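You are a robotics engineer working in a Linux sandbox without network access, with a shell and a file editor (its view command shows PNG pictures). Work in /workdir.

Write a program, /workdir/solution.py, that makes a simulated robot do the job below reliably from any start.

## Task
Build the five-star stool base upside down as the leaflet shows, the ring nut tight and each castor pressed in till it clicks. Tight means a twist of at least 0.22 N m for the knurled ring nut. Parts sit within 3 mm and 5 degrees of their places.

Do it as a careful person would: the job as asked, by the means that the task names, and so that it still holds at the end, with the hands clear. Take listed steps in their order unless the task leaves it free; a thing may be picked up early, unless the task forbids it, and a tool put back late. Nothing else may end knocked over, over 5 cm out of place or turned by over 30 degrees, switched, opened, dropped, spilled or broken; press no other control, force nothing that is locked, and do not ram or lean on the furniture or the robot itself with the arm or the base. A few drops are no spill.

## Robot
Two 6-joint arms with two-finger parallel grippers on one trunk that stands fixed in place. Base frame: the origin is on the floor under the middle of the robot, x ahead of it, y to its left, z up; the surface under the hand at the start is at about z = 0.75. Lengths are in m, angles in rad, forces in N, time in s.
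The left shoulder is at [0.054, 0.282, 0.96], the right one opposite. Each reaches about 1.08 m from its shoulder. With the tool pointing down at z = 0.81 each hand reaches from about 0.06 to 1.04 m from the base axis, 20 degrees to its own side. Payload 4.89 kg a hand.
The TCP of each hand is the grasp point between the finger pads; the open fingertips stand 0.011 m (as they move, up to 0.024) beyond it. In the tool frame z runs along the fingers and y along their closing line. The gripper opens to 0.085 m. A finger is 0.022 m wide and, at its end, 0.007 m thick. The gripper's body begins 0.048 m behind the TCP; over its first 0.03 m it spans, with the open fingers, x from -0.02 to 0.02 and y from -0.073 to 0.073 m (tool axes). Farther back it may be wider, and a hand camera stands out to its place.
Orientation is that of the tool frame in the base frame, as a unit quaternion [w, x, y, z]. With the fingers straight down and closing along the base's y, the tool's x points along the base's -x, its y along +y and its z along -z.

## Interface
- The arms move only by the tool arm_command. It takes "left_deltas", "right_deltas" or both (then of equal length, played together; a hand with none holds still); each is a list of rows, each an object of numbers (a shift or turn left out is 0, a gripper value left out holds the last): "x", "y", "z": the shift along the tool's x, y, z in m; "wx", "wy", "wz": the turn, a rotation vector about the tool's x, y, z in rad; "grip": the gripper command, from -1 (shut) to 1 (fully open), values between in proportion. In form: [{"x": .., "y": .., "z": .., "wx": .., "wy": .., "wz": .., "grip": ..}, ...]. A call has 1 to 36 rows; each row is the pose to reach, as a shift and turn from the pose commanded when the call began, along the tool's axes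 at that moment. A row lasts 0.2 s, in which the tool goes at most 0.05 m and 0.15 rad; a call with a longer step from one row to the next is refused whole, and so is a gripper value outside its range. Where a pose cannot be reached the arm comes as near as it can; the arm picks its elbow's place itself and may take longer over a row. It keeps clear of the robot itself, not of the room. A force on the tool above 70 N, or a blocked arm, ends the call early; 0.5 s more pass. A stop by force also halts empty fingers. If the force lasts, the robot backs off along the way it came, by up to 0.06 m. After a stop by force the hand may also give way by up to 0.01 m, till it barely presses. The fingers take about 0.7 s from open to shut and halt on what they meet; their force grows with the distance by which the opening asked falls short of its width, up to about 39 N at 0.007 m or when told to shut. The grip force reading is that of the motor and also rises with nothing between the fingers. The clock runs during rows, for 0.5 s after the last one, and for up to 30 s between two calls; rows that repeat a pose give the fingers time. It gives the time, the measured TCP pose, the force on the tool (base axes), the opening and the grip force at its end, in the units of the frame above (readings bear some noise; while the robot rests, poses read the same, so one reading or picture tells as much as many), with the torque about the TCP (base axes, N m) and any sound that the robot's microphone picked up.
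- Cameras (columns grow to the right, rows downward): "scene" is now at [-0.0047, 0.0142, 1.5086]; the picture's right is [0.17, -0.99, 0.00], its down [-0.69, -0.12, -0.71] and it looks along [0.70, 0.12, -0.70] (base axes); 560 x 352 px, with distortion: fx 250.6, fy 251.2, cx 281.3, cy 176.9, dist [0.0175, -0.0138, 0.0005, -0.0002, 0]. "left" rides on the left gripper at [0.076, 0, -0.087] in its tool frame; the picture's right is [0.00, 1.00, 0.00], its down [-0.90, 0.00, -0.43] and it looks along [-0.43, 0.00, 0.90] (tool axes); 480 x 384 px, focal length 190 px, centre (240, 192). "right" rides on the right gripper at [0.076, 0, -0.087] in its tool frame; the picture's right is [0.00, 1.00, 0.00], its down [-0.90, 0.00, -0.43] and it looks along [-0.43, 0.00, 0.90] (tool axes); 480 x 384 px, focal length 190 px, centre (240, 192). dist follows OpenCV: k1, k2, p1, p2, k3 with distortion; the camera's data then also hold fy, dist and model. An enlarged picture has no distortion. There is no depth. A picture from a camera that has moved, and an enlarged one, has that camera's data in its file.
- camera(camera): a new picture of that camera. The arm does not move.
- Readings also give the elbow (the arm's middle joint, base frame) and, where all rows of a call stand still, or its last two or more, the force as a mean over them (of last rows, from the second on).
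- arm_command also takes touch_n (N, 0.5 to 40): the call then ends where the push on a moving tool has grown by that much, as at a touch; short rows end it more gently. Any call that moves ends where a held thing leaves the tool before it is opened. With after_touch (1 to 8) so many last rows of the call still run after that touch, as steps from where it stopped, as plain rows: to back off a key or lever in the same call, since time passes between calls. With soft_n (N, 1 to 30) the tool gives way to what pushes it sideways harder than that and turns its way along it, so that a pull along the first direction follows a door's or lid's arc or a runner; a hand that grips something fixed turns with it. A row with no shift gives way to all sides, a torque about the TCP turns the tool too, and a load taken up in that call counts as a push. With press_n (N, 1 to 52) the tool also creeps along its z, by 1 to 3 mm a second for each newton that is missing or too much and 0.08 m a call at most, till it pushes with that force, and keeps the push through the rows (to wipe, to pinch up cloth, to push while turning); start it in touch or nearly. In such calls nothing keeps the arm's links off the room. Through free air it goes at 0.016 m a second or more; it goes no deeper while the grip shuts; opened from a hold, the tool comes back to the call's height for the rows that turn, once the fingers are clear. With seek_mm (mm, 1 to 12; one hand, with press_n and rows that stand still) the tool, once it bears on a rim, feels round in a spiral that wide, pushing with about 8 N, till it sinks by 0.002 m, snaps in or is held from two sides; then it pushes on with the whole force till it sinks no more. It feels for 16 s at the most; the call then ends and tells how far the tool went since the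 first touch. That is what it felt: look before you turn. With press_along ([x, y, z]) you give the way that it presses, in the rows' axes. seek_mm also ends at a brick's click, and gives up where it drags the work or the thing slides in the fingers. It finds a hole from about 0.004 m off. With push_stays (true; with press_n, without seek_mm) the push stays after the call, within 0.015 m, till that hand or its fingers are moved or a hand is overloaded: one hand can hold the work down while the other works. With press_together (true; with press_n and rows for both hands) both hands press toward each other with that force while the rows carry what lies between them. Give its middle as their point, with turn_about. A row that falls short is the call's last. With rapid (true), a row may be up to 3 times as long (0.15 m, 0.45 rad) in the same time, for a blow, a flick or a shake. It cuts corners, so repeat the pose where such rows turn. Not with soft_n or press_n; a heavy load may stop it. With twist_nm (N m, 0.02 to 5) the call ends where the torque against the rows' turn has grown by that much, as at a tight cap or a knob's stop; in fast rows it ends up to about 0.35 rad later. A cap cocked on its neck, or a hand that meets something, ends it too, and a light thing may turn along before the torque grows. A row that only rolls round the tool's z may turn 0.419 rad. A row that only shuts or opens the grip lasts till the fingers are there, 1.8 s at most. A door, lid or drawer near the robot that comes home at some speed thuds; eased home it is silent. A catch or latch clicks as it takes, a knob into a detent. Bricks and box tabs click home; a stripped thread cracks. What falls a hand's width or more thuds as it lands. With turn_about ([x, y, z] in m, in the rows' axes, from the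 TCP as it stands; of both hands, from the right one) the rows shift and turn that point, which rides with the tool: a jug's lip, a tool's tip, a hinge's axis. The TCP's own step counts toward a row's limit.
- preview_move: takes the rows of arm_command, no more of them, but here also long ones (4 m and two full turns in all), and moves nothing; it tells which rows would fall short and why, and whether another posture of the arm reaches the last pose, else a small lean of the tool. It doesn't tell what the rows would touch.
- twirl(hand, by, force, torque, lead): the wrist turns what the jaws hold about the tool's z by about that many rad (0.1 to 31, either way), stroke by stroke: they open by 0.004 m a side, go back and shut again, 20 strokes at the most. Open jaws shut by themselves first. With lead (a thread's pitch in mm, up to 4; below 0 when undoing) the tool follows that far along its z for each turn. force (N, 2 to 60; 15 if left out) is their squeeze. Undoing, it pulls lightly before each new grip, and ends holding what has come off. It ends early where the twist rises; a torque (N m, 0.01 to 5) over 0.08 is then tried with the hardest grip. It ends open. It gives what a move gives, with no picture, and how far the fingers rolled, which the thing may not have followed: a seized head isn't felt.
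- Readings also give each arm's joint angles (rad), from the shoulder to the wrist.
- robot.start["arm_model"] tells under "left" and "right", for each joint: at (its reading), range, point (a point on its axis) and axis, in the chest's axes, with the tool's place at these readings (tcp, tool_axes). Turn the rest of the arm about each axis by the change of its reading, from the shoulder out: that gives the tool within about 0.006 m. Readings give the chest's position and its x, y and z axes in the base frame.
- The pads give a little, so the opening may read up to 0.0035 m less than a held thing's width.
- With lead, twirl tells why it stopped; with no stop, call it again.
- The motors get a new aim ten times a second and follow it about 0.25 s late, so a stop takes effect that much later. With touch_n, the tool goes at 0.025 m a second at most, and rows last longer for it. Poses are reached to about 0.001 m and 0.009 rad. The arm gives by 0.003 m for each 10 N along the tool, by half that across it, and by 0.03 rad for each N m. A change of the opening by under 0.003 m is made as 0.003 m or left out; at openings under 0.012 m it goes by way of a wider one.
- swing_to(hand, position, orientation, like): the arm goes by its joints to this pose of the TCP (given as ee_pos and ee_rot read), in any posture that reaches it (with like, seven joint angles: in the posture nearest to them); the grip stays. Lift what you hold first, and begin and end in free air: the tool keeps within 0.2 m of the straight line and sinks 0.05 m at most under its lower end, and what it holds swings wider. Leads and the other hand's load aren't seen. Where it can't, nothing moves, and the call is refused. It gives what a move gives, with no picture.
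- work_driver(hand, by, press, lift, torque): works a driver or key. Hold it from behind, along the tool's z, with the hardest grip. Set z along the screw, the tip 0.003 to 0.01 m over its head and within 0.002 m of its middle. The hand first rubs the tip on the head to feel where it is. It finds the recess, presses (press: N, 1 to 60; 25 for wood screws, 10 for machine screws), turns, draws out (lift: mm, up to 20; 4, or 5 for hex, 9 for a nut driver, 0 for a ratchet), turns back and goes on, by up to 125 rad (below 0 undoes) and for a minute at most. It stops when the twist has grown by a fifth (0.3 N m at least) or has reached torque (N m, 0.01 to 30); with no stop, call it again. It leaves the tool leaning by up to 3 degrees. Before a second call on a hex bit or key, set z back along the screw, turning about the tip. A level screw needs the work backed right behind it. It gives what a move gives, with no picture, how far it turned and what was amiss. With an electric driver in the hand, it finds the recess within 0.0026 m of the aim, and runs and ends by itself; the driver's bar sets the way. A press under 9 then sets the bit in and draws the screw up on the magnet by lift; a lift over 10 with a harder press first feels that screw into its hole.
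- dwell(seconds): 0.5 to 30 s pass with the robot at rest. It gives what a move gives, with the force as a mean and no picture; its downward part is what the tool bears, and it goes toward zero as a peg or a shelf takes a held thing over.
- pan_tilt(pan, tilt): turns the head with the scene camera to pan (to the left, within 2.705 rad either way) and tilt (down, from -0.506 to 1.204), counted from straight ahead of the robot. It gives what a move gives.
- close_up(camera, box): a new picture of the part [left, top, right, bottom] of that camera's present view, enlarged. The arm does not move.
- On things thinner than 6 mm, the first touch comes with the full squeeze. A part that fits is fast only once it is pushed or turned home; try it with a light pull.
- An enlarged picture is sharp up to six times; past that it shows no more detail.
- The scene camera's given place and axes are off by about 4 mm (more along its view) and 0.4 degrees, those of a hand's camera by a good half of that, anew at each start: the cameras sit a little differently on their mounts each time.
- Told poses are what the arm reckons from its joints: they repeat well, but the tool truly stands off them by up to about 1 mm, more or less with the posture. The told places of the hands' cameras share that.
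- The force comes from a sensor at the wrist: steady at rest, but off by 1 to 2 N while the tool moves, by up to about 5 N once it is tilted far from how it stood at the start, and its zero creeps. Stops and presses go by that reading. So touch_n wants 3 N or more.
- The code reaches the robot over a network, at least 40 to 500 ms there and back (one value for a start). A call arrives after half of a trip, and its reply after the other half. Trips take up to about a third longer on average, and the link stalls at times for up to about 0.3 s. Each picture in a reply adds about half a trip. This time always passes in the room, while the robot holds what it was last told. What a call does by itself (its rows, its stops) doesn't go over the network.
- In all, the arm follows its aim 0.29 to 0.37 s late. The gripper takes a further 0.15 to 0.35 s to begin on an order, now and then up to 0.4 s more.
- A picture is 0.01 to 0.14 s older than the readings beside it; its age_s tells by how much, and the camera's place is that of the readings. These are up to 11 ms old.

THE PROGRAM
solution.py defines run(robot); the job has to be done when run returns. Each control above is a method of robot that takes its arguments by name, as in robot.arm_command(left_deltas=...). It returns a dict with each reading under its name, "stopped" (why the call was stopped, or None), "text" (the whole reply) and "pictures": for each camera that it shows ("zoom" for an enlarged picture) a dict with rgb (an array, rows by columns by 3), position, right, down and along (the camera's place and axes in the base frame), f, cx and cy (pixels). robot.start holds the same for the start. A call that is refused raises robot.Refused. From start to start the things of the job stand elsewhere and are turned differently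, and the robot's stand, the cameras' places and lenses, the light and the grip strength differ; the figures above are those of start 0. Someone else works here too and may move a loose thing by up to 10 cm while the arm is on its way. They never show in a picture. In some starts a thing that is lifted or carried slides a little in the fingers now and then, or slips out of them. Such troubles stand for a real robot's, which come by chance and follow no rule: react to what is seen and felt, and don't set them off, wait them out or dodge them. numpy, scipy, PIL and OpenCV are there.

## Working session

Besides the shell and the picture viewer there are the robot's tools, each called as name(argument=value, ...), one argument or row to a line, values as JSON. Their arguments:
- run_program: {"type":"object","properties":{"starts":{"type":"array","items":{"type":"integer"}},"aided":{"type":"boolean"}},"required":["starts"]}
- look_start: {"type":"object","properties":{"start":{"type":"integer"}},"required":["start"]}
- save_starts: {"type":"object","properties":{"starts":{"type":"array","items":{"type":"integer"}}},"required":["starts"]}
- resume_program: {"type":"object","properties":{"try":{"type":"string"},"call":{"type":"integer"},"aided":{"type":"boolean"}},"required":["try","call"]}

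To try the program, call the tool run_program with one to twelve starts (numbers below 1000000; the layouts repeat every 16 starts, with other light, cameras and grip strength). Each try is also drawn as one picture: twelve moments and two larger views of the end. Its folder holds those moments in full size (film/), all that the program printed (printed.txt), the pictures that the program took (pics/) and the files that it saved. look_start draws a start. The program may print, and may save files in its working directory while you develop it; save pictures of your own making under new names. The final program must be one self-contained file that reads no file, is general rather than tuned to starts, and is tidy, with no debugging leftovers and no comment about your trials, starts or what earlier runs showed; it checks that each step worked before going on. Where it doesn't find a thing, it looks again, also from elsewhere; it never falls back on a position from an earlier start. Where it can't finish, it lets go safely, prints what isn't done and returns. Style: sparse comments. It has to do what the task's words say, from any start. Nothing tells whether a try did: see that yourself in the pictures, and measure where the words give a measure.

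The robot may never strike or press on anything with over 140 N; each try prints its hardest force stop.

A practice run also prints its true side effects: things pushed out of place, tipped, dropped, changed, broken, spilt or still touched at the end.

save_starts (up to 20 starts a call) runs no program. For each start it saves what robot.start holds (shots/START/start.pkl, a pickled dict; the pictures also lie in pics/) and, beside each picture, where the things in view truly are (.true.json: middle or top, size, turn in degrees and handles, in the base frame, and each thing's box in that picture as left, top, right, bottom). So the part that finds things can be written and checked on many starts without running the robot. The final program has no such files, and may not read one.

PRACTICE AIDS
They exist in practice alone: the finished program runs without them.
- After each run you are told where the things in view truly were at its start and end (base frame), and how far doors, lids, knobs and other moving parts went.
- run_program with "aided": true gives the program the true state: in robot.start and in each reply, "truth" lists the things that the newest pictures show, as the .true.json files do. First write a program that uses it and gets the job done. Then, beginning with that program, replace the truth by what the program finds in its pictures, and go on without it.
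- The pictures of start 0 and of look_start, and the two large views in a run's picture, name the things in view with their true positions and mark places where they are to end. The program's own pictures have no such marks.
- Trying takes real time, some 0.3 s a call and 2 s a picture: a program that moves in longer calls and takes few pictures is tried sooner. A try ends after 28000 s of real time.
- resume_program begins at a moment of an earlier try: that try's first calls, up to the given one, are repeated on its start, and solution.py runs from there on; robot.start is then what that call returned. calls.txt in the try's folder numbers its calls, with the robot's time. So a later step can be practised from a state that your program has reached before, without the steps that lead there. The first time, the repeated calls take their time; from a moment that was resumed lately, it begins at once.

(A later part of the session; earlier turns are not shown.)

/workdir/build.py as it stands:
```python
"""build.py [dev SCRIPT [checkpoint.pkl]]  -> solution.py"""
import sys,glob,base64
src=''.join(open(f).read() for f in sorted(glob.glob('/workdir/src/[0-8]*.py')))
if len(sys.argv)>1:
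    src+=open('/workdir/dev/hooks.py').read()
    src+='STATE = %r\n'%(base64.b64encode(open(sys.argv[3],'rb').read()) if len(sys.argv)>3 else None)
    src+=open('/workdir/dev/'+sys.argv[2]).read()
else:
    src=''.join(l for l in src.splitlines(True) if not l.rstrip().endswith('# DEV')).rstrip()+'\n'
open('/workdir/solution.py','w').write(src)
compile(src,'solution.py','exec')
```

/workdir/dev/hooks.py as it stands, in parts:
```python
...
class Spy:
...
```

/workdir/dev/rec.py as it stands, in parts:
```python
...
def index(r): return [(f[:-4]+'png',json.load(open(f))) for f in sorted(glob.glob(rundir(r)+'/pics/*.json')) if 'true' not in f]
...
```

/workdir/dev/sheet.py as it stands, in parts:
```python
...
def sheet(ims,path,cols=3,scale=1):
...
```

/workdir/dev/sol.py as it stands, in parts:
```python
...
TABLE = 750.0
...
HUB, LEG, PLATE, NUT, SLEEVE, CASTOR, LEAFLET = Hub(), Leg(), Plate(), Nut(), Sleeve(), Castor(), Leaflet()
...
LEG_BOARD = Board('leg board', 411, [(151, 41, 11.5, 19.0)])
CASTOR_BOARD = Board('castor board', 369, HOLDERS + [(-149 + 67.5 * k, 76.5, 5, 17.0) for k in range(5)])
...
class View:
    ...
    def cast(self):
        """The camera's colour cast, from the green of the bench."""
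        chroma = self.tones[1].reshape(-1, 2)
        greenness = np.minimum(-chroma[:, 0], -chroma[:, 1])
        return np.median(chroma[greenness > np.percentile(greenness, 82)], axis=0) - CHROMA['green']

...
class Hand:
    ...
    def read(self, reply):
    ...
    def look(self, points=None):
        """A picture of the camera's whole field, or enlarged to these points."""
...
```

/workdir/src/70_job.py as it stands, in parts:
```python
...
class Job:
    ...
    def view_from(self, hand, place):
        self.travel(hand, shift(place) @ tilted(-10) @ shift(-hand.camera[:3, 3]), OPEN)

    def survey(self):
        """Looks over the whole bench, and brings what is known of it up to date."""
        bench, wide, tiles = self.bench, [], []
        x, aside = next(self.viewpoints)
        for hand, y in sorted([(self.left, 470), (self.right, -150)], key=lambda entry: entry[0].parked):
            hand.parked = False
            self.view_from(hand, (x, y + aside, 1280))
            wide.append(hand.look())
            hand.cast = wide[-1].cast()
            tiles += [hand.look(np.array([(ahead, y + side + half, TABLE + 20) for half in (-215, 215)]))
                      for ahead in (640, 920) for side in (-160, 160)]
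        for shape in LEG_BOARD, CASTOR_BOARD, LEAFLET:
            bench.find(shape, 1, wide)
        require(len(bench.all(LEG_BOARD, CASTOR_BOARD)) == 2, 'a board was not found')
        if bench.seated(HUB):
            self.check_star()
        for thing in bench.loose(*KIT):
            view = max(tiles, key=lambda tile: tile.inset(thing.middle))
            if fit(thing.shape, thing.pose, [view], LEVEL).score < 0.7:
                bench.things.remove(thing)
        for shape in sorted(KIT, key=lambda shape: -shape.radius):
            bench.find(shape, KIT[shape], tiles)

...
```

```bash
cd /workdir; cat runs/013_start1/log.txt
```

```text
[12 t8 c7]   cand leg board [793. 569. 750.] 0 0.93
[12 t8 c12]   cand castor board [811. 566. 759.] 0 0.55
[12 t8 c13]   cand leaflet [1087.  295.  767.] 0 0.97
[12 t8 c23]   cand leg [685. 574. 789.] 0 0.9
[12 t8 c23]   cand leg [630. 578. 789.] 0 0.88
[12 t8 c23]   cand leg [795. 567. 789.] 0 0.89
[12 t8 c23]   cand leg [740. 571. 789.] 0 0.86
[12 t8 c23]   cand leg [851. 563. 789.] 0 0.84
[12 t8 c25]   cand hub [808. 277. 788.] 0 0.97
[12 t8 c33]   cand castor [ 765. -222.  775.] 90 0.78
[12 t8 c33]   cand castor [ 619. -208.  778.] 90 0.79
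[12 t8 c34]   cand castor [580. -90. 775.] 90 0.69
[12 t8 c34]   cand castor [ 974. -155.  774.] 101 0.71
[12 t8 c34]   cand castor [ 833. -108.  789.] 64 0.53
[12 t8 c35]   cand castor [ 834. -107.  787.] 30 0.62
[12 t8 c35]   cand retaining plate [944. 602. 771.] 0 0.95
[12 t8 c36]   cand ring nut [978. 491. 768.] 0 0.93
[12 t8 c38]   cand sleeve [560.  -7. 765.] 11 0.98
[12 t8 c38]   cand sleeve [781. -41. 765.] 0 0.92
[12 t8 c38]   cand sleeve [ 653. -110.  765.] 10 0.94
[12 t8 c38]   cand sleeve [855. -29. 765.] 0 0.85
[12 t8 c38]   cand sleeve [990.  -7. 765.] 0 0.83
[12 t8 c38] site [772.08 547.8  750.  ] 40.0 4.87
[15 t49 c39]   see#0 retaining plate 0.93 moved [ 0.37  5.67 -3.37] [ 0.   -0.    0.53] at [944.75 607.86 757.39] tilt 0.0
[17 t54 c39]   see#1 retaining plate 0.93 moved [-0.29 -2.47  0.16] [-0.  0.  0.] at [944.46 605.39 757.55] tilt 0.0
[19 t59 c39]   see#2 retaining plate 0.89 moved [-2.59  0.99 -0.08] [ 0.  0. -0.] at [941.86 606.37 757.48] tilt 0.0
[21 t64 c39]   see#3 retaining plate 0.97 moved [ 2.79 -0.97  0.66] [-0. -0.  0.] at [944.66 605.4  758.14] tilt 0.0
[21 t64 c40] mount left [ 1.12 -0.1  -1.74] [0.04 0.07 0.05] 0.94 [943.37 606.81 759.08]
[23 t67 c40]   see#4 retaining plate 0.96 moved [-0.28 -0.25 -0.23] [-0.01  0.08  0.  ] at [943.08 606.56 758.85] tilt 0.0
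[23 t67 c40] carry retaining plate left cost 3.83 [943.08 606.56 768.85] to spot [822.08 797.8  750.  ] tilts 0.0 0.0
[26 t74 c40]   grip 56.1 55.4 [-0.4  0.8  1.3]
[29 t80 c40]    STOP arm_command stopped in row 1 (left hand): TOUCH
[31 t84 c41] site [772.08 547.8  750.  ] 40.0 4.87
[33 t88 c42]   see#5 ring nut 0.94 moved [-0.63  4.07 -1.79] [ 0.   -0.    0.11] at [977.32 494.63 758.44] tilt 0.0
[33 t88 c42] carry ring nut left cost 6.17 [977.32 494.63 766.44] to spot [922.08 347.8  749.5 ] tilts 10.0 10.0
[36 t95 c42]   grip 55.4 56.5 [-0.9  0.6  0.5]
[39 t101 c42]    STOP arm_command stopped in row 1 (left hand): TOUCH
[41 t104 c43] site [772.08 547.8  750.  ] 40.0 4.87
[43 t108 c44]   see#6 hub 0.95 moved [ 0.13  0.48 -2.23] [-0.    0.   -0.03] at [808.15 277.17 749.96] tilt 0.0
[43 t108 c44] carry hub left cost 1.45 [808.15 277.17 785.96] to spot [772.08 547.8  750.  ] tilts 10.0 10.0
[46 t115 c44]   grip 43.9 44.8 [-0.2  1.8  1.2]
[49 t121 c44]    STOP arm_command stopped in row 1 (left hand): TOUCH
[53 t130 c45]   see#7 leg 0.86 moved [-3.59  2.86 -2.42] [-0.    0.    0.02] at [633.8  698.78 758.4 ] tilt 0.0
[53 t130 c45] carry leg left cost 0.75 [625.91 581.05 786.4 ] to seat [772.08 547.8  750.  ] tilts 0.0 0.0
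[56 t137 c45]   grip 28.4 28.3 [-0.2  0.9  0.9]
[59 t141 c45]   see#8 leg 0.88 moved [ 0.01 -0.31 -0.93] [0.17 0.43 0.76] at [770.8  546.87 798.61] tilt 0.21
[59 t141 c45]   see#9 hub 0.22 moved [10.97 -3.97 -0.  ] [-0.   -0.    5.44] at [783.06 543.83 750.  ] tilt 0.0
[59 t141 c45] SETBACK the hub is not where it was
[61 t147 c45]    STOP arm_command stopped in row 1 (left hand): TOUCH
[78 t170 c47] SETBACK the base was not found
[93 t189 c49] SETBACK the base was not found
[108 t208 c50] SETBACK the base was not found
[109 t213 c50] END real 559.87
```

View /workdir/runs/013_start1/film.png

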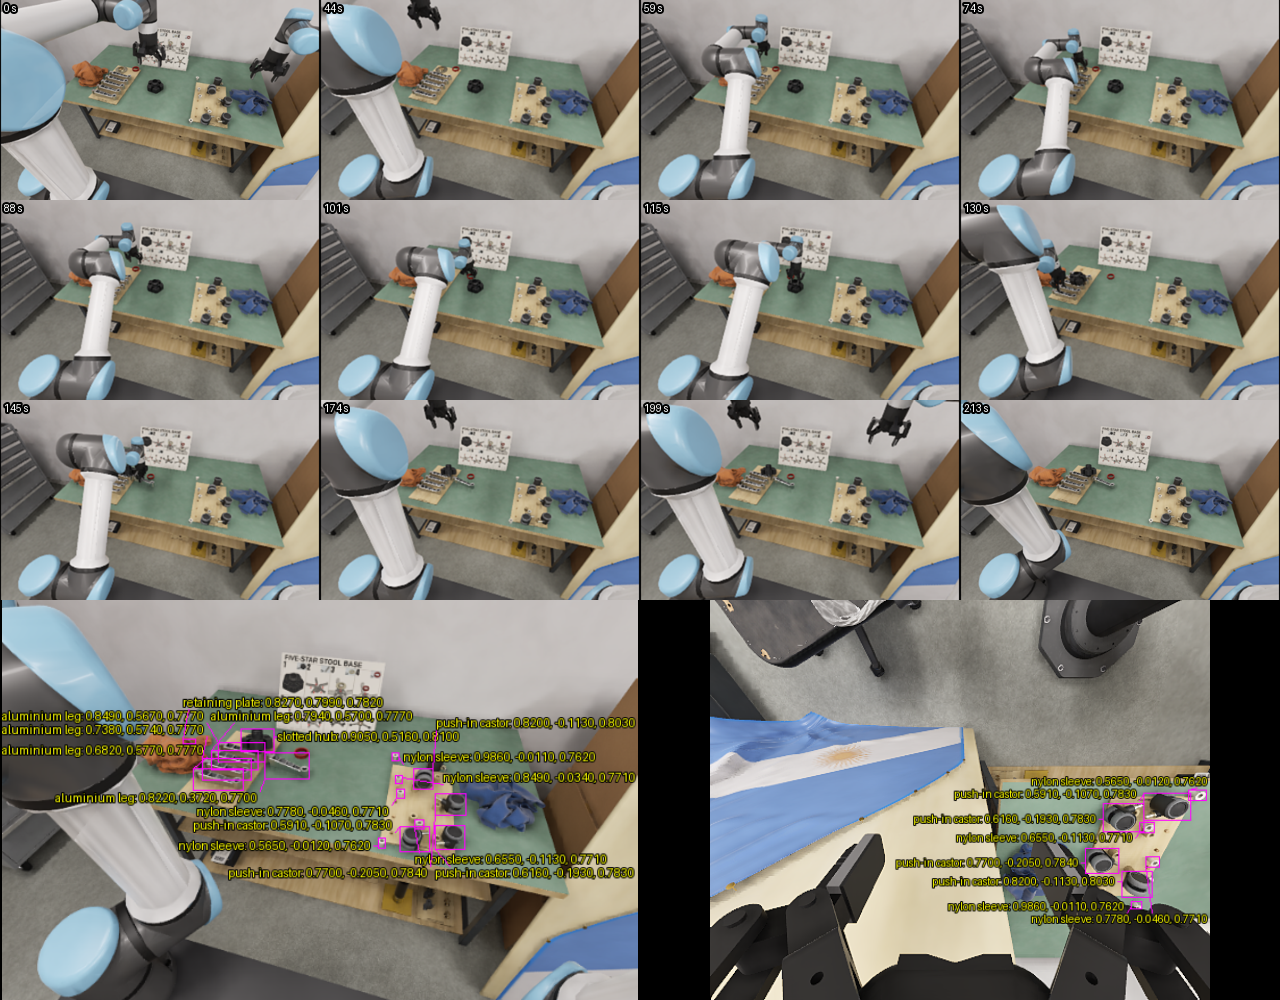

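```bash
cd /workdir; cat runs/013_start3/log.txt | cut -c1-190; ls runs/013_start1/pics | head -40; cat dev/sheet.py
```

```text
[12 t6 c4]   cand leg board [771. 572. 750.] 0 0.79
[12 t6 c9]   cand castor board [ 766. -117.  750.] 0 0.66
[12 t6 c10]   cand leaflet [1056.  174.  767.] 0 0.81
[12 t6 c16]   cand leg [659. 570. 789.] 7 0.83
[12 t6 c17]   cand leg [824. 570. 792.] 0 0.81
[12 t6 c17]   cand leg [769. 570. 791.] 0 0.76
[12 t6 c17]   cand leg [714. 570. 791.] 0 0.75
[12 t6 c17]   cand leg [603. 570. 790.] 0 0.76
[12 t6 c19]   cand hub [774. 230. 788.] 0 0.93
[12 t6 c27]   cand castor [ 624. -127.  783.] 90 0.84
[12 t6 c28]   cand castor [ 688. -186.  783.] 90 0.8
[12 t6 c28]   cand castor [ 866. -113.  781.] 90 0.8
[12 t6 c28]   cand castor [ 602. -217.  784.] 90 0.77
[12 t6 c28]   cand castor [ 957. -165.  775.] 88 0.77
[12 t6 c29]   cand retaining plate [916. 615. 771.] 0 0.91
[12 t6 c29]   cand ring nut [1031.  529.  757.] 0 0.9
[12 t6 c32]   cand sleeve [ 686. -128.  774.] 0 0.98
[12 t6 c32]   cand sleeve [686. -80. 773.] 0 0.98
[12 t6 c32]   cand sleeve [ 758. -104.  774.] 0 0.93
[12 t6 c33]   cand sleeve [800. -49. 774.] 0 0.86
[12 t6 c33]   cand sleeve [921. -70. 774.] 0 0.83
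[12 t6 c33] site [728.13 227.22 750.  ] 0.0 0.96
[15 t46 c34]   see#0 hub 0.94 moved [8.28 0.49 1.38] [-0.   -0.    0.06] at [782.63 230.01 753.05] tilt 0.0
[17 t51 c34]   see#1 hub 0.93 moved [-6.56 -0.64  0.39] [ 0.    0.   -0.03] at [776.07 229.37 753.44] tilt 0.0
[19 t56 c35]   see#2 hub 0.95 moved [-0.04  6.72 -0.08] [ 0.   -0.   -0.01] at [776.03 236.08 753.36] tilt 0.0
[21 t60 c35]   see#3 hub 0.93 moved [-1.08 -6.75 -1.92] [-0.    0.    0.08] at [774.95 229.33 751.44] tilt 0.0
[21 t60 c35] mount left [3.05 1.1  3.04] [-0.3   0.08 -0.05] 0.95 [778.7  232.5  750.42]
[23 t64 c36]   see#4 hub 0.96 moved [-0.05  0.17 -0.42] [ 0.07 -0.14  0.03] at [778.74 232.72 750.  ] tilt 0.0
[23 t64 c36] carry hub left cost 0.21 [778.74 232.72 786.  ] to spot [728.13 227.22 750.  ] tilts 0.0 0.0
[26 t70 c36]   grip 44.9 44.8 [ 0.8  0.9 -0.1]
[29 t75 c36]    STOP arm_command stopped in row 1 (left hand): TOUCH
[33 t83 c36]   see#5 leg 0.85 moved [ 4.24  5.6  -2.94] [-0.   -0.   -0.06] at [607.43 693.55 759.2 ] tilt 0.0
[33 t83 c36] carry leg left cost 1.14 [607.57 575.55 787.2 ] to seat [728.13 227.22 750.  ] tilts 0.0 0.0
[36 t89 c36]   grip 28.3 28.3 [0.  0.2 0.7]
[39 t94 c37]   see#6 leg 0.84 moved [ 0.42  0.05 -1.37] [0.9  0.44 0.55] at [728.74 229.46 800.14] tilt 0.91
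[39 t94 c37]   see#7 hub 0.86 moved [-0.74 -0.27 -0.07] [-0.    0.   -0.06] at [727.39 226.95 749.93] tilt 0.0
[39 t94 c37]   off [ 1.36  2.51 50.21] [-0.91  0.03  0.97]
[41 t95 c37]   see#8 leg 0.85 moved [0.08 0.05 0.38] [ 0.32 -0.34  0.06] at [727.97 227.35 789.41] tilt 0.63
[41 t95 c37]   see#9 hub 0.93 moved [-0.22 -0.17 -0.05] [-0.    0.    0.15] at [727.17 226.77 749.88] tilt 0.0
[41 t95 c37]   off [ 0.8   0.58 39.53] [ 0.26  0.57 -0.31]
[43 t98 c37]   enter [-0.05  0.5  27.29] [ 0.9  0.9 -1.4] -1.8
[44 t100 c37]    STOP arm_command stopped in row 1 (left hand): TOUCH
[44 t100 c37]   down [-0.31  0.08  0.29] [-0.1 -0.1 -1.7]
[47 t102 c37]   see#10 leg 0.83 moved [-0.54 -1.29  0.12] [-0.   0.   0.2] at [726.39 225.82 750.  ] tilt 0.0
[47 t102 c37]   see#11 leg 0.89 moved [-0.24 -1.1   1.47] [0.   0.   0.27] at [726.59 226.13 751.35] tilt 0.0
[49 t106 c38]   see#12 leg 0.83 moved [ 5.81  5.41 -3.91] [-0.    0.   -0.03] at [775.01 693.08 759.5 ] tilt 0.0
[49 t106 c38] carry leg left cost 1.52 [775.17 575.08 787.5 ] to seat [727.17 226.77 749.88] tilts 0.0 0.0
[52 t113 c38]   grip 28.3 28.3 [-0.1  0.2  0.9]
[55 t118 c39]   see#13 leg 0.77 moved [-0.21  0.43 -0.43] [-0.38  1.32  0.19] at [726.39 226.3  799.78] tilt 1.5
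[55 t118 c39]   see#14 hub 0.82 moved [ 0.34 -0.68 -0.  ] [-0.   -0.    0.19] at [727.51 226.09 749.88] tilt 0.0
[55 t118 c39]   off [-1.12  0.21 49.91] [-1.49 -0.17  0.14]
[57 t119 c39]   see#15 leg 0.8 moved [-0.32 -0.31 -0.16] [-0.13 -0.11 -0.03] at [727.48 226.33 787.87] tilt 0.37
[57 t119 c39]   see#16 hub 0.76 moved [-0.07  0.31 -0.04] [-0.    0.   -0.37] at [727.44 226.41 749.84] tilt 0.0
[57 t119 c39]   off [ 0.04 -0.08 38.03] [0.31 0.21 0.5 ]
[60 t123 c39]   enter [ 0.35  0.64 28.58] [-0.4 -0.7 -0.4] -1.9
[61 t125 c39]    STOP arm_command stopped in row 1 (left hand): TOUCH
[61 t125 c39]   down [0.4  0.3  0.82] [ 0.   0.4 -1.9]
[64 t127 c39]   see#17 leg 0.76 moved [0.64 0.3  0.35] [-0.   -0.    0.21] at [727.68 226.57 750.19] tilt 0.0
[64 t127 c40]   see#18 leg 0.78 moved [0.64 0.43 1.17] [ 0.   -0.    0.23] at [727.64 226.7  751.01] tilt 0.0
[66 t132 c40]   see#19 leg 0.84 moved [ 6.63  5.94 -4.51] [-0.    0.   -0.08] at [830.92 693.52 759.22] tilt 0.0
[66 t132 c40] carry leg left cost 0.67 [831.13 575.52 787.22] to seat [727.44 226.41 749.84] tilts 0.0 0.0
[69 t138 c40]   grip 28.3 28.3 [0.6 0.3 0.6]
[72 t144 c41]   see#20 leg 0.78 moved [ 0.   -0.55 -0.48] [-2.06 -0.24 -0.2 ] at [727.   225.52 799.93] tilt 2.4
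[72 t144 c41]   see#21 hub 0.83 moved [ 0.68  0.37 -0.06] [ 0.   -0.    0.62] at [728.12 226.77 749.77] tilt 0.0
[72 t144 c41]   off [-1.13 -1.25 50.15] [-2.4  -0.   -1.19]
[76 t147 c41]   see#22 leg 0.76 moved [-0.73  0.02  0.04] [-0.43  0.09 -0.02] at [727.64 226.17 787.62] tilt 0.54
[76 t147 c41]   see#23 hub 0.87 moved [-0.56  0.11 -0.  ] [-0.    0.   -0.44] at [727.56 226.88 749.77] tilt 0.0
[76 t147 c41]   off [ 0.08 -0.71 37.84] [-0.54  0.06  0.37]
[79 t151 c41]   enter [ 0.14 -0.19 28.68] [ 0.  -1.1 -0.4] -1.8
[80 t153 c41]    STOP arm_command stopped in row 1 (left hand): TOUCH
[80 t153 c41]   down [ 0.24 -0.18  0.88] [ 0.4 -0.3  0.9]
[83 t155 c41]   see#24 leg 0.68 moved [0.69 0.97 0.18] [ 0.   -0.    0.29] at [728.25 227.26 749.95] tilt 0.0
[83 t155 c42]   see#25 leg 0.74 moved [0.15 0.86 1.39] [0.   0.   0.33] at [727.72 227.07 751.17] tilt 0.0
[85 t161 c42]   see#26 leg 0.83 moved [ 5.29  5.37 -3.28] [-0.   -0.   -0.02] at [719.41 693.26 759.28] tilt 0.0
[85 t161 c42] carry leg left cost 0.74 [719.43 575.26 787.28] to seat [727.56 226.88 749.77] tilts 0.0 0.0
[88 t167 c42]   grip 28.3 28.3 [0.3 0.2 0.7]
[91 t175 c43]   see#27 leg 0.82 moved [-0.3  -0.14 -1.89] [-0.79  1.04  0.05] at [725.87 226.2  799.99] tilt 1.08
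[91 t175 c43]   see#28 hub 0.92 moved [ 0.32  0.7  -0.13] [-0.  -0.   0.2] at [727.88 227.58 749.64] tilt 0.0
[91 t175 c43]   off [-2.01 -1.39 50.35] [ 0.61  0.89 -0.46]
[95 t178 c43]   see#29 leg 0.85 moved [0.34 0.   0.84] [-0.11 -0.78  0.02] at [728.21 227.49 787.12] tilt 0.79
[95 t178 c43]   see#30 hub 0.82 moved [-0.04  0.08  0.02] [-0.   -0.   -0.07] at [727.84 227.67 749.66] tilt 0.0
[95 t178 c43]   off [ 0.37 -0.18 37.46] [-0.64 -0.46  0.21]
[97 t181 c43]   enter [ 0.69 -0.3  27.99] [ 0.2  0.1 -1.5] -1.6
[98 t183 c43]    STOP arm_command stopped in row 1 (left hand): TOUCH
[98 t183 c43]   down [ 0.95 -0.19  0.71] [-0.2  0.4  0.5]
[101 t186 c43]   see#31 leg 0.84 moved [ 0.32 -0.06  0.16] [ 0.   -0.    0.17] at [728.5  227.5  749.82] tilt 0.0
[101 t186 c43]   see#32 leg 0.84 moved [ 0.27 -0.16  0.45] [0.   0.   0.17] at [728.44 227.4  750.11] tilt 0.0
[103 t193 c44]   see#33 leg 0.82 moved [ 3.86  4.89 -0.92] [-3.7   5.51  0.05] at [662.97 693.24 759.76] tilt 0.0
[103 t193 c44] carry leg left cost 1.02 [663.15 575.24 787.76] to seat [727.84 227.67 749.66] tilts 0.0 0.0
[106 t200 c44]   grip 28.3 28.3 [0.1 0.3 0.5]
[110 t210 c44]   see#34 leg 0.8 moved [ 0.97 -0.34 -1.33] [ 1.73 -1.73  0.24] at [730.46 228.93 800.61] tilt 2.15
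[110 t210 c44]   see#35 hub 0.8 moved [-0.26 -0.54  0.01] [0.   0.   0.02] at [727.57 227.12 749.67] tilt 0.0
[110 t210 c44]   off [ 2.89  1.81 50.94] [-2.09  0.5   0.37]
[112 t212 c45]   see#36 leg 0.78 moved [-0.28  0.37 -0.35] [ 0.34 -0.25  0.17] at [727.69 227.57 787.62] tilt 0.31
[112 t212 c45]   see#37 hub 0.64 moved [-0.17  0.42 -0.05] [-0.   -0.    0.42] at [727.41 227.54 749.62] tilt 0.0
[112 t212 c45]   off [ 0.29  0.02 38.  ] [-0.31  0.02 -0.5 ]
[114 t214 c45]   enter [ 0.46  0.62 26.81] [ 1.1  0.9 -1. ] -1.6
[115 t216 c45]    STOP arm_command stopped in row 1 (left hand): TOUCH
[115 t216 c45]   down [0.26 0.62 0.31] [ 0.1 -0.1 -1.8]
[118 t219 c45]   see#38 leg 0.84 moved [-0.79 -0.71  0.14] [0.   0.   0.55] at [727.28 227.77 749.77] tilt 0.0
[118 t219 c45]   see#39 leg 0.85 moved [-0.77 -0.76  0.64] [0.   0.   0.56] at [727.3  227.73 750.26] tilt 0.0
[120 t223 c45]   see#40 retaining plate 0.93 moved [ 5.88  4.4  -1.77] [-0.    0.    0.05] at [922.26 619.65 759.01] tilt 0.0
[122 t227 c46]   see#41 retaining plate 0.93 moved [-0.27 -0.29  0.18] [-0.  0. -0.] at [921.99 619.36 759.18] tilt 0.0
[122 t227 c46] carry retaining plate left cost 0.91 [921.99 619.36 769.18] to seat [727.41 227.54 785.62] tilts 0.0 0.0
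[125 t233 c46]   grip 54.0 55.4 [0.1 0.4 0.4]
[128 t237 c46]   see#42 retaining plate 0.84 moved [-0.19  1.01 -0.56] [ 0.05  0.19 -0.  ] at [729.44 227.39 829.86] tilt 0.28
[128 t237 c46]   see#43 hub 0.59 moved [-0.31 -1.09  0.01] [-0.    0.   -0.04] at [727.1  226.45 749.64] tilt 0.0
[128 t237 c46]   off [ 2.34  0.94 44.22] [-0.17  0.23 -0.  ]
[132 t241 c47]   see#44 retaining plate 0.84 moved [ 0.34 -0.08  0.04] [-0.07 -0.09 -0.  ] at [727.09 226.87 819.  ] tilt 0.26
[132 t241 c47]   see#45 hub 0.53 moved [-0.27 -0.03  0.01] [-0.    0.    0.47] at [726.83 226.42 749.65] tilt 0.0
[132 t241 c47] SETBACK the hub is not where it was
[134 t246 c47]    STOP arm_command stopped in row 1 (left hand): TOUCH
[151 t267 c49]   star 0.83 [1.23 0.03 0.  ] 0.0
[151 t267 c49]   see#46 leg 0.77 moved [ 0.35 -0.37  0.01] [ 0.   -0.   -0.09] at [728.45 226.19 749.79] tilt 0.0
[151 t267 c49]   see#47 leg 0.75 moved [ 0.42 -1.6   0.01] [ 0.   -0.   -0.36] at [729.43 226.01 749.83] tilt 0.0
[151 t267 c49]   see#48 leg 0.71 moved [-0.96 -0.94  0.02] [-0.   -0.   -0.48] at [728.55 226.03 750.01] tilt 0.0
[151 t267 c50]   see#49 leg 0.73 moved [1.17 1.13 0.02] [ 0.   -0.   -0.39] at [729.41 227.69 749.82] tilt 0.0
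[151 t267 c50]   see#50 leg 0.81 moved [-0.2   0.88  0.01] [-0.    0.   -0.52] at [727.99 225.55 749.77] tilt 0.0
[151 t267 c51]   cand ring nut [1036.  533.  757.] 0 0.93
[153 t274 c51]   see#51 retaining plate 0.96 moved [-0.77  0.96 -0.17] [-0.09  0.25 -0.  ] at [677.36  78.18 750.05] tilt 0.0
[153 t274 c51] carry retaining plate left cost 4.08 [677.36  78.18 760.05] to seat [728.33 226.48 785.64] tilts 0.0 0.0
[156 t280 c51]   grip 54.0 55.4 [-2.8  1.8  6.4]
[159 t284 c52]   see#52 retaining plate 0.86 moved [-0.2  -0.06 -0.5 ] [-0.36  0.07  0.  ] at [728.84 226.27 830.72] tilt 0.62
[159 t284 c52]   see#53 hub 0.68 moved [-1.64  0.48  0.  ] [ 0.  -0.   0.1] at [726.69 226.96 749.64] tilt 0.0
[159 t284 c52]   off [ 2.15 -0.69 45.08] [-0.62  0.01  0.  ]
[161 t285 c52]   see#54 retaining plate 0.87 moved [ 0.18  0.03 -0.24] [-0.06  0.02  0.37] at [727.02 226.8  819.89] tilt 0.26
[161 t285 c53]   see#55 hub 0.7 moved [-0.03 -0.25 -0.01] [-0.   -0.   -0.08] at [726.66 226.71 749.63] tilt 0.0
[161 t285 c53]   off [ 0.37  0.09 34.26] [ 0.11 -0.24 -0.  ]
[163 t288 c53]   enter [-0.79  0.15 23.56] [ 0.   0.2 -1.4] -1.4
[164 t290 c53]    STOP arm_command stopped in row 1 (left hand): TOUCH
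[164 t290 c53]   down [ 0.11  0.25 -0.34] [-0.8  0.4  0.7]
[167 t293 c53]   see#56 retaining plate 0.85 moved [0.24 0.16 0.42] [-0. -0. -0.] at [726.89 226.87 786.05] tilt 0.0
[167 t293 c53]   see#57 retaining plate 0.87 moved [0.02 0.15 1.14] [-0.  0.  0.] at [726.67 226.86 786.77] tilt 0.0
[169 t297 c54]   see#58 ring nut 0.96 moved [-1.29  0.58 -1.1 ] [-0. -0. -0.] at [1035.02  533.33  748.21] tilt 0.0
[169 t297 c54] SETBACK no way to take a ring nut
[186 t315 c55]   star 0.66 [ 1.83 -0.4   0.  ] 0.0
[186 t315 c55]   see#59 leg 0.8 moved [-0.52  0.48  0.  ] [0.   0.   0.26] at [728.39 226.94 749.78] tilt 0.0
[186 t315 c55]   see#60 leg 0.7 moved [-0.29  0.19  0.05] [ 0.   -0.   -0.04] at [729.29 226.11 749.86] tilt 0.0
[186 t315 c55]   see#61 leg 0.76 moved [-0.43  0.24  0.03] [-0.   -0.    0.01] at [728.26 226.09 750.03] tilt 0.0
[186 t315 c55]   see#62 leg 0.7 moved [-0.26  0.41  0.02] [ 0.   -0.    0.06] at [729.42 227.89 749.83] tilt 0.0
[186 t315 c55]   see#63 leg 0.79 moved [-0.4   0.25  0.01] [-0.    0.   -0.05] at [727.81 225.55 749.77] tilt 0.0
[186 t315 c56] SETBACK no way to take a ring nut
[201 t332 c57]   star 0.69 [ 0.04 -0.2   0.  ] 0.0
[201 t332 c57]   see#64 leg 0.77 moved [ 0.24 -0.13  0.01] [ 0.    0.   -0.22] at [728.41 226.24 749.79] tilt 0.0
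[201 t332 c57]   see#65 leg 0.7 moved [ 0.53 -0.12  0.05] [-0.   -0.   -0.08] at [729.86 225.95 749.91] tilt 0.0
[201 t332 c57]   see#66 leg 0.72 moved [ 0.08 -0.04  0.02] [-0.   -0.    0.04] at [728.29 225.83 750.05] tilt 0.0
[201 t332 c58]   see#67 leg 0.71 moved [ 0.15 -0.12  0.05] [ 0.   -0.   -0.04] at [729.53 227.61 749.88] tilt 0.0
[201 t332 c58]   see#68 leg 0.78 moved [0.21 0.02 0.02] [-0.    0.   -0.04] at [728.1  225.31 749.79] tilt 0.0
[201 t332 c58] SETBACK no way to take a ring nut
[216 t351 c59]   star 0.65 [-0.24 -0.24  0.  ] 0.0
[216 t351 c59]   see#69 leg 0.78 moved [-0.1   0.26  0.  ] [0. 0. 0.] at [728.07 226.26 749.8 ] tilt 0.0
[216 t351 c59]   see#70 leg 0.71 moved [-0.35  0.27  0.02] [-0.   -0.    0.03] at [729.27 225.92 749.93] tilt 0.0
[216 t351 c59]   see#71 leg 0.73 moved [-0.06  0.21  0.02] [-0.   -0.   -0.06] at [728.11 225.84 750.07] tilt 0.0
[216 t351 c60]   see#72 leg 0.71 moved [-0.02  0.29  0.02] [ 0.   -0.   -0.04] at [729.19 227.68 749.9 ] tilt 0.0
[216 t351 c60]   see#73 leg 0.79 moved [-0.18  0.14  0.02] [-0.    0.    0.06] at [727.61 225.3  749.81] tilt 0.0
[216 t351 c60] SETBACK no way to take a ring nut
[217 t357 c60] END real 434.63
000_left.json
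000_left.png
000_right.json
000_right.png
000_scene.json
000_scene.png
002_left.json
002_left.png
003_zoom.json
003_zoom.png
004_zoom.json
004_zoom.png
005_zoom.json
005_zoom.png
006_zoom.json
006_zoom.png
009_right.json
009_right.png
010_zoom.json
010_zoom.png
011_zoom.json
011_zoom.png
012_zoom.json
012_zoom.png
013_zoom.json
013_zoom.png
017_zoom.json
017_zoom.png
020_zoom.json
020_zoom.png
023_zoom.json
023_zoom.png
026_zoom.json
026_zoom.png
028_zoom.json
028_zoom.png
042_zoom.json
042_zoom.png
055_zoom.json
055_zoom.png
import numpy as np, cv2
from PIL import Image
def sheet(ims,path,cols=3,scale=1):
    ims=[cv2.resize(i,None,fx=scale,fy=scale,interpolation=cv2.INTER_AREA if scale<1 else cv2.INTER_CUBIC) if scale!=1 else i for i in ims]
    h=max(i.shape[0] for i in ims); w=max(i.shape[1] for i in ims)
    rows=(len(ims)+cols-1)//cols
    out=np.zeros((rows*h,cols*w,3),np.uint8)
    for k,i in enumerate(ims):
        if i.ndim==2: i=np.dstack([i]*3)
        out[k//cols*h:k//cols*h+i.shape[0],k%cols*w:k%cols*w+i.shape[1]]=i
    Image.fromarray(out).save(path)
def gam(i,g=0.6): return (255*(i/255.)**g).astype(np.uint8)
```

```bash
cd /workdir/dev; python3 -c "
from sheet import *
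L=lambda f:np.array(Image.open(f).convert('RGB'))
sheet([L('../runs/013_start%d/pics/%s.png'%(s,n)) for s in (1,3) for n in ('002_left','009_right')],'../pics/a.png',2,1.5)"
```

```text
(no output)
```

View /workdir/pics/a.png

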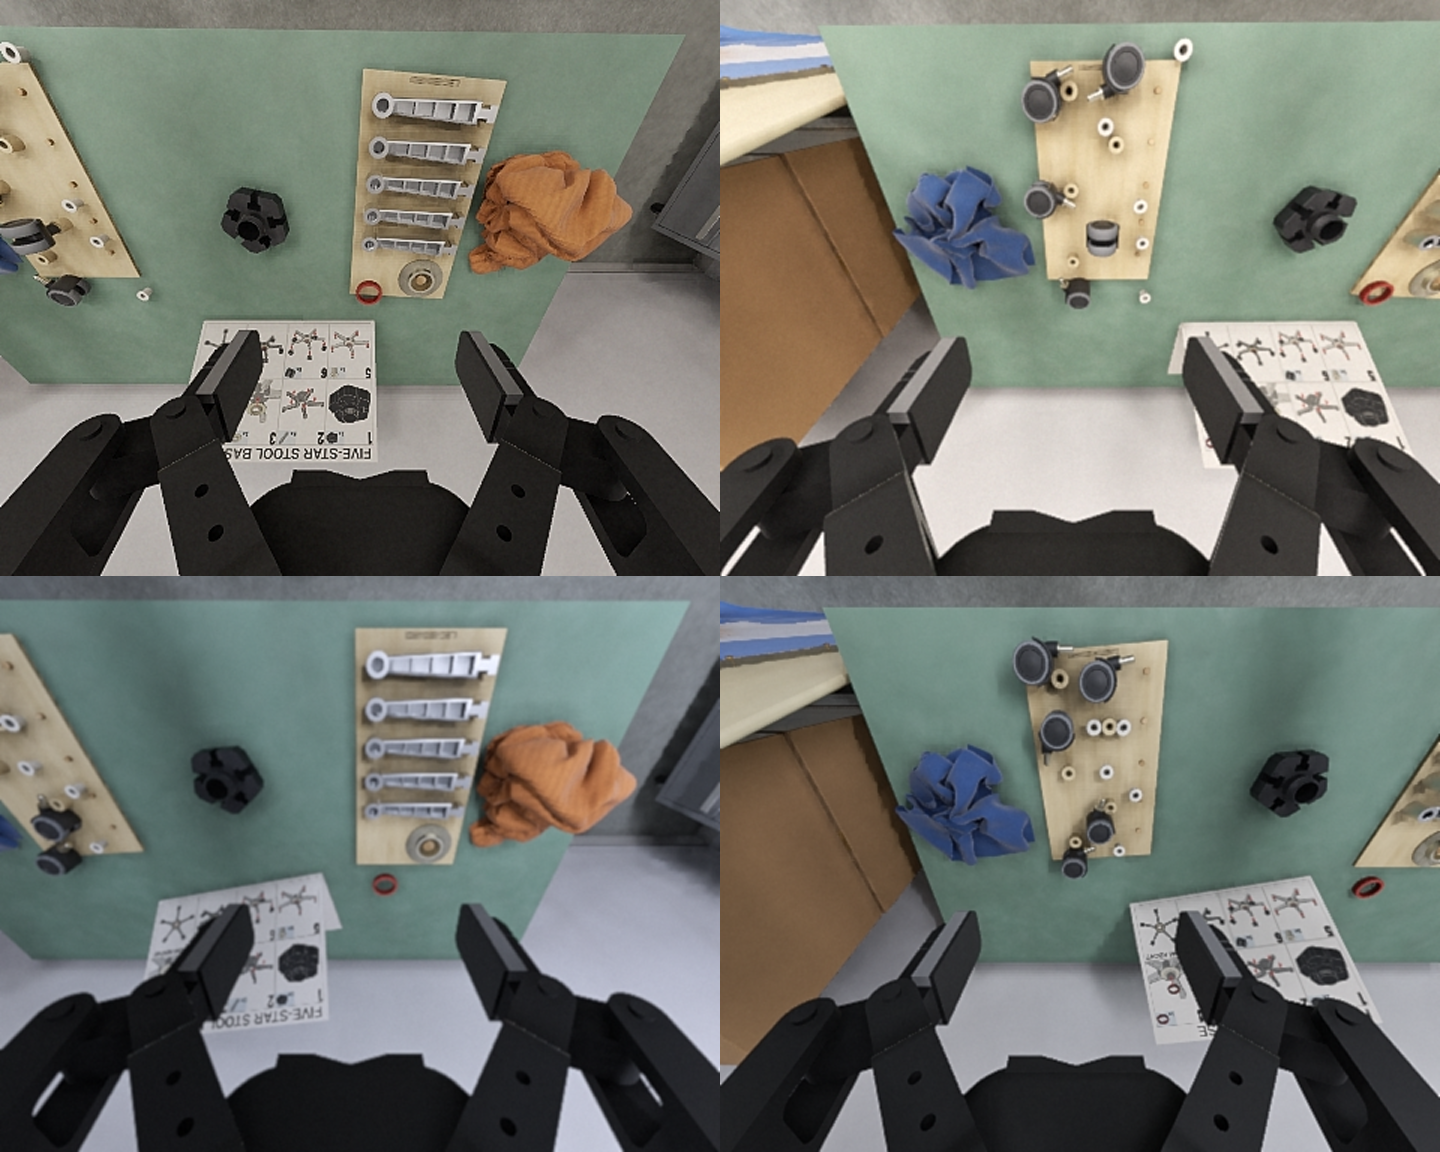

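```bash
cd /workdir; python3 - <<'E'
s=open('src/70_job.py').read()
old=s[s.index("    def survey(self):"):s.index("        for shape in LEG_BOARD, CASTOR_BOARD, LEAFLET:")]
new='''    def overview(self):
        """Wide and enlarged pictures of the whole bench, each time from another viewpoint."""
        wide, tiles = [], []
        x, aside = next(self.viewpoints)
        for hand, y in sorted([(self.left, 470), (self.right, -150)], key=lambda entry: entry[0].parked):
            hand.parked = False
            self.view_from(hand, (x, y + aside, 1280))
            wide.append(hand.look())
            hand.cast = wide[-1].cast()
            tiles += [hand.look(np.array([(ahead, y + side + half, TABLE + 20) for half in (-215, 215)]))
                      for ahead in (640, 920) for side in (-160, 160)]
        return wide, tiles

    def survey(self):
        """Looks over the whole bench, and brings what is known of it up to date."""
        bench, (wide, tiles) = self.bench, self.overview()
'''
open('src/70_job.py','w').write(s.replace(old,new))
E
cat > dev/v2.py <<'E'
def run(robot):
    job = Job(Spy(robot)); out = []
    for k in range(2):
        wide, tiles = job.overview()
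        out += [dict(v.meta, rgb=v.rgb.astype(np.uint8), hand=v.hand.name, name=n, round=k) for n, vs in (('wide', wide), ('tile', tiles)) for v in vs]
    pickle.dump(out, open('shots.pkl', 'wb'))
E
python3 build.py dev v2.py; cat tools_truth.py
```

```text
import json,sys,pickle
def things(s):
    out=[]
    for c in ['scene','left','right']:
        for t in json.load(open(f'shots/{s}/pics/000_{c}.true.json'))['things']:
            if not any(o['name']==t['name'] and o['centre']==t['centre'] for o in out): out.append(t)
    return out
if __name__=='__main__':
  for s in map(int,sys.argv[1:]):
    d=pickle.load(open(f'shots/{s}/start.pkl','rb'))
    print('---',s,d['left_ee_pos'],d['right_ee_pos'],d['chest position'],d['head pan, tilt'])
    for t in sorted(things(s),key=lambda t:t['name']):
        print(t['name'],t['centre'],t['yaw'],t['tilt'],t['foot_top_z'], t['size'] if t['name'] not in('aluminium leg','nylon sleeve','push-in castor') or s<0 else '', {k:v for k,v in t.items() if k not in('name','centre','size','yaw','tilt','foot_top_z','box')} or '')
```

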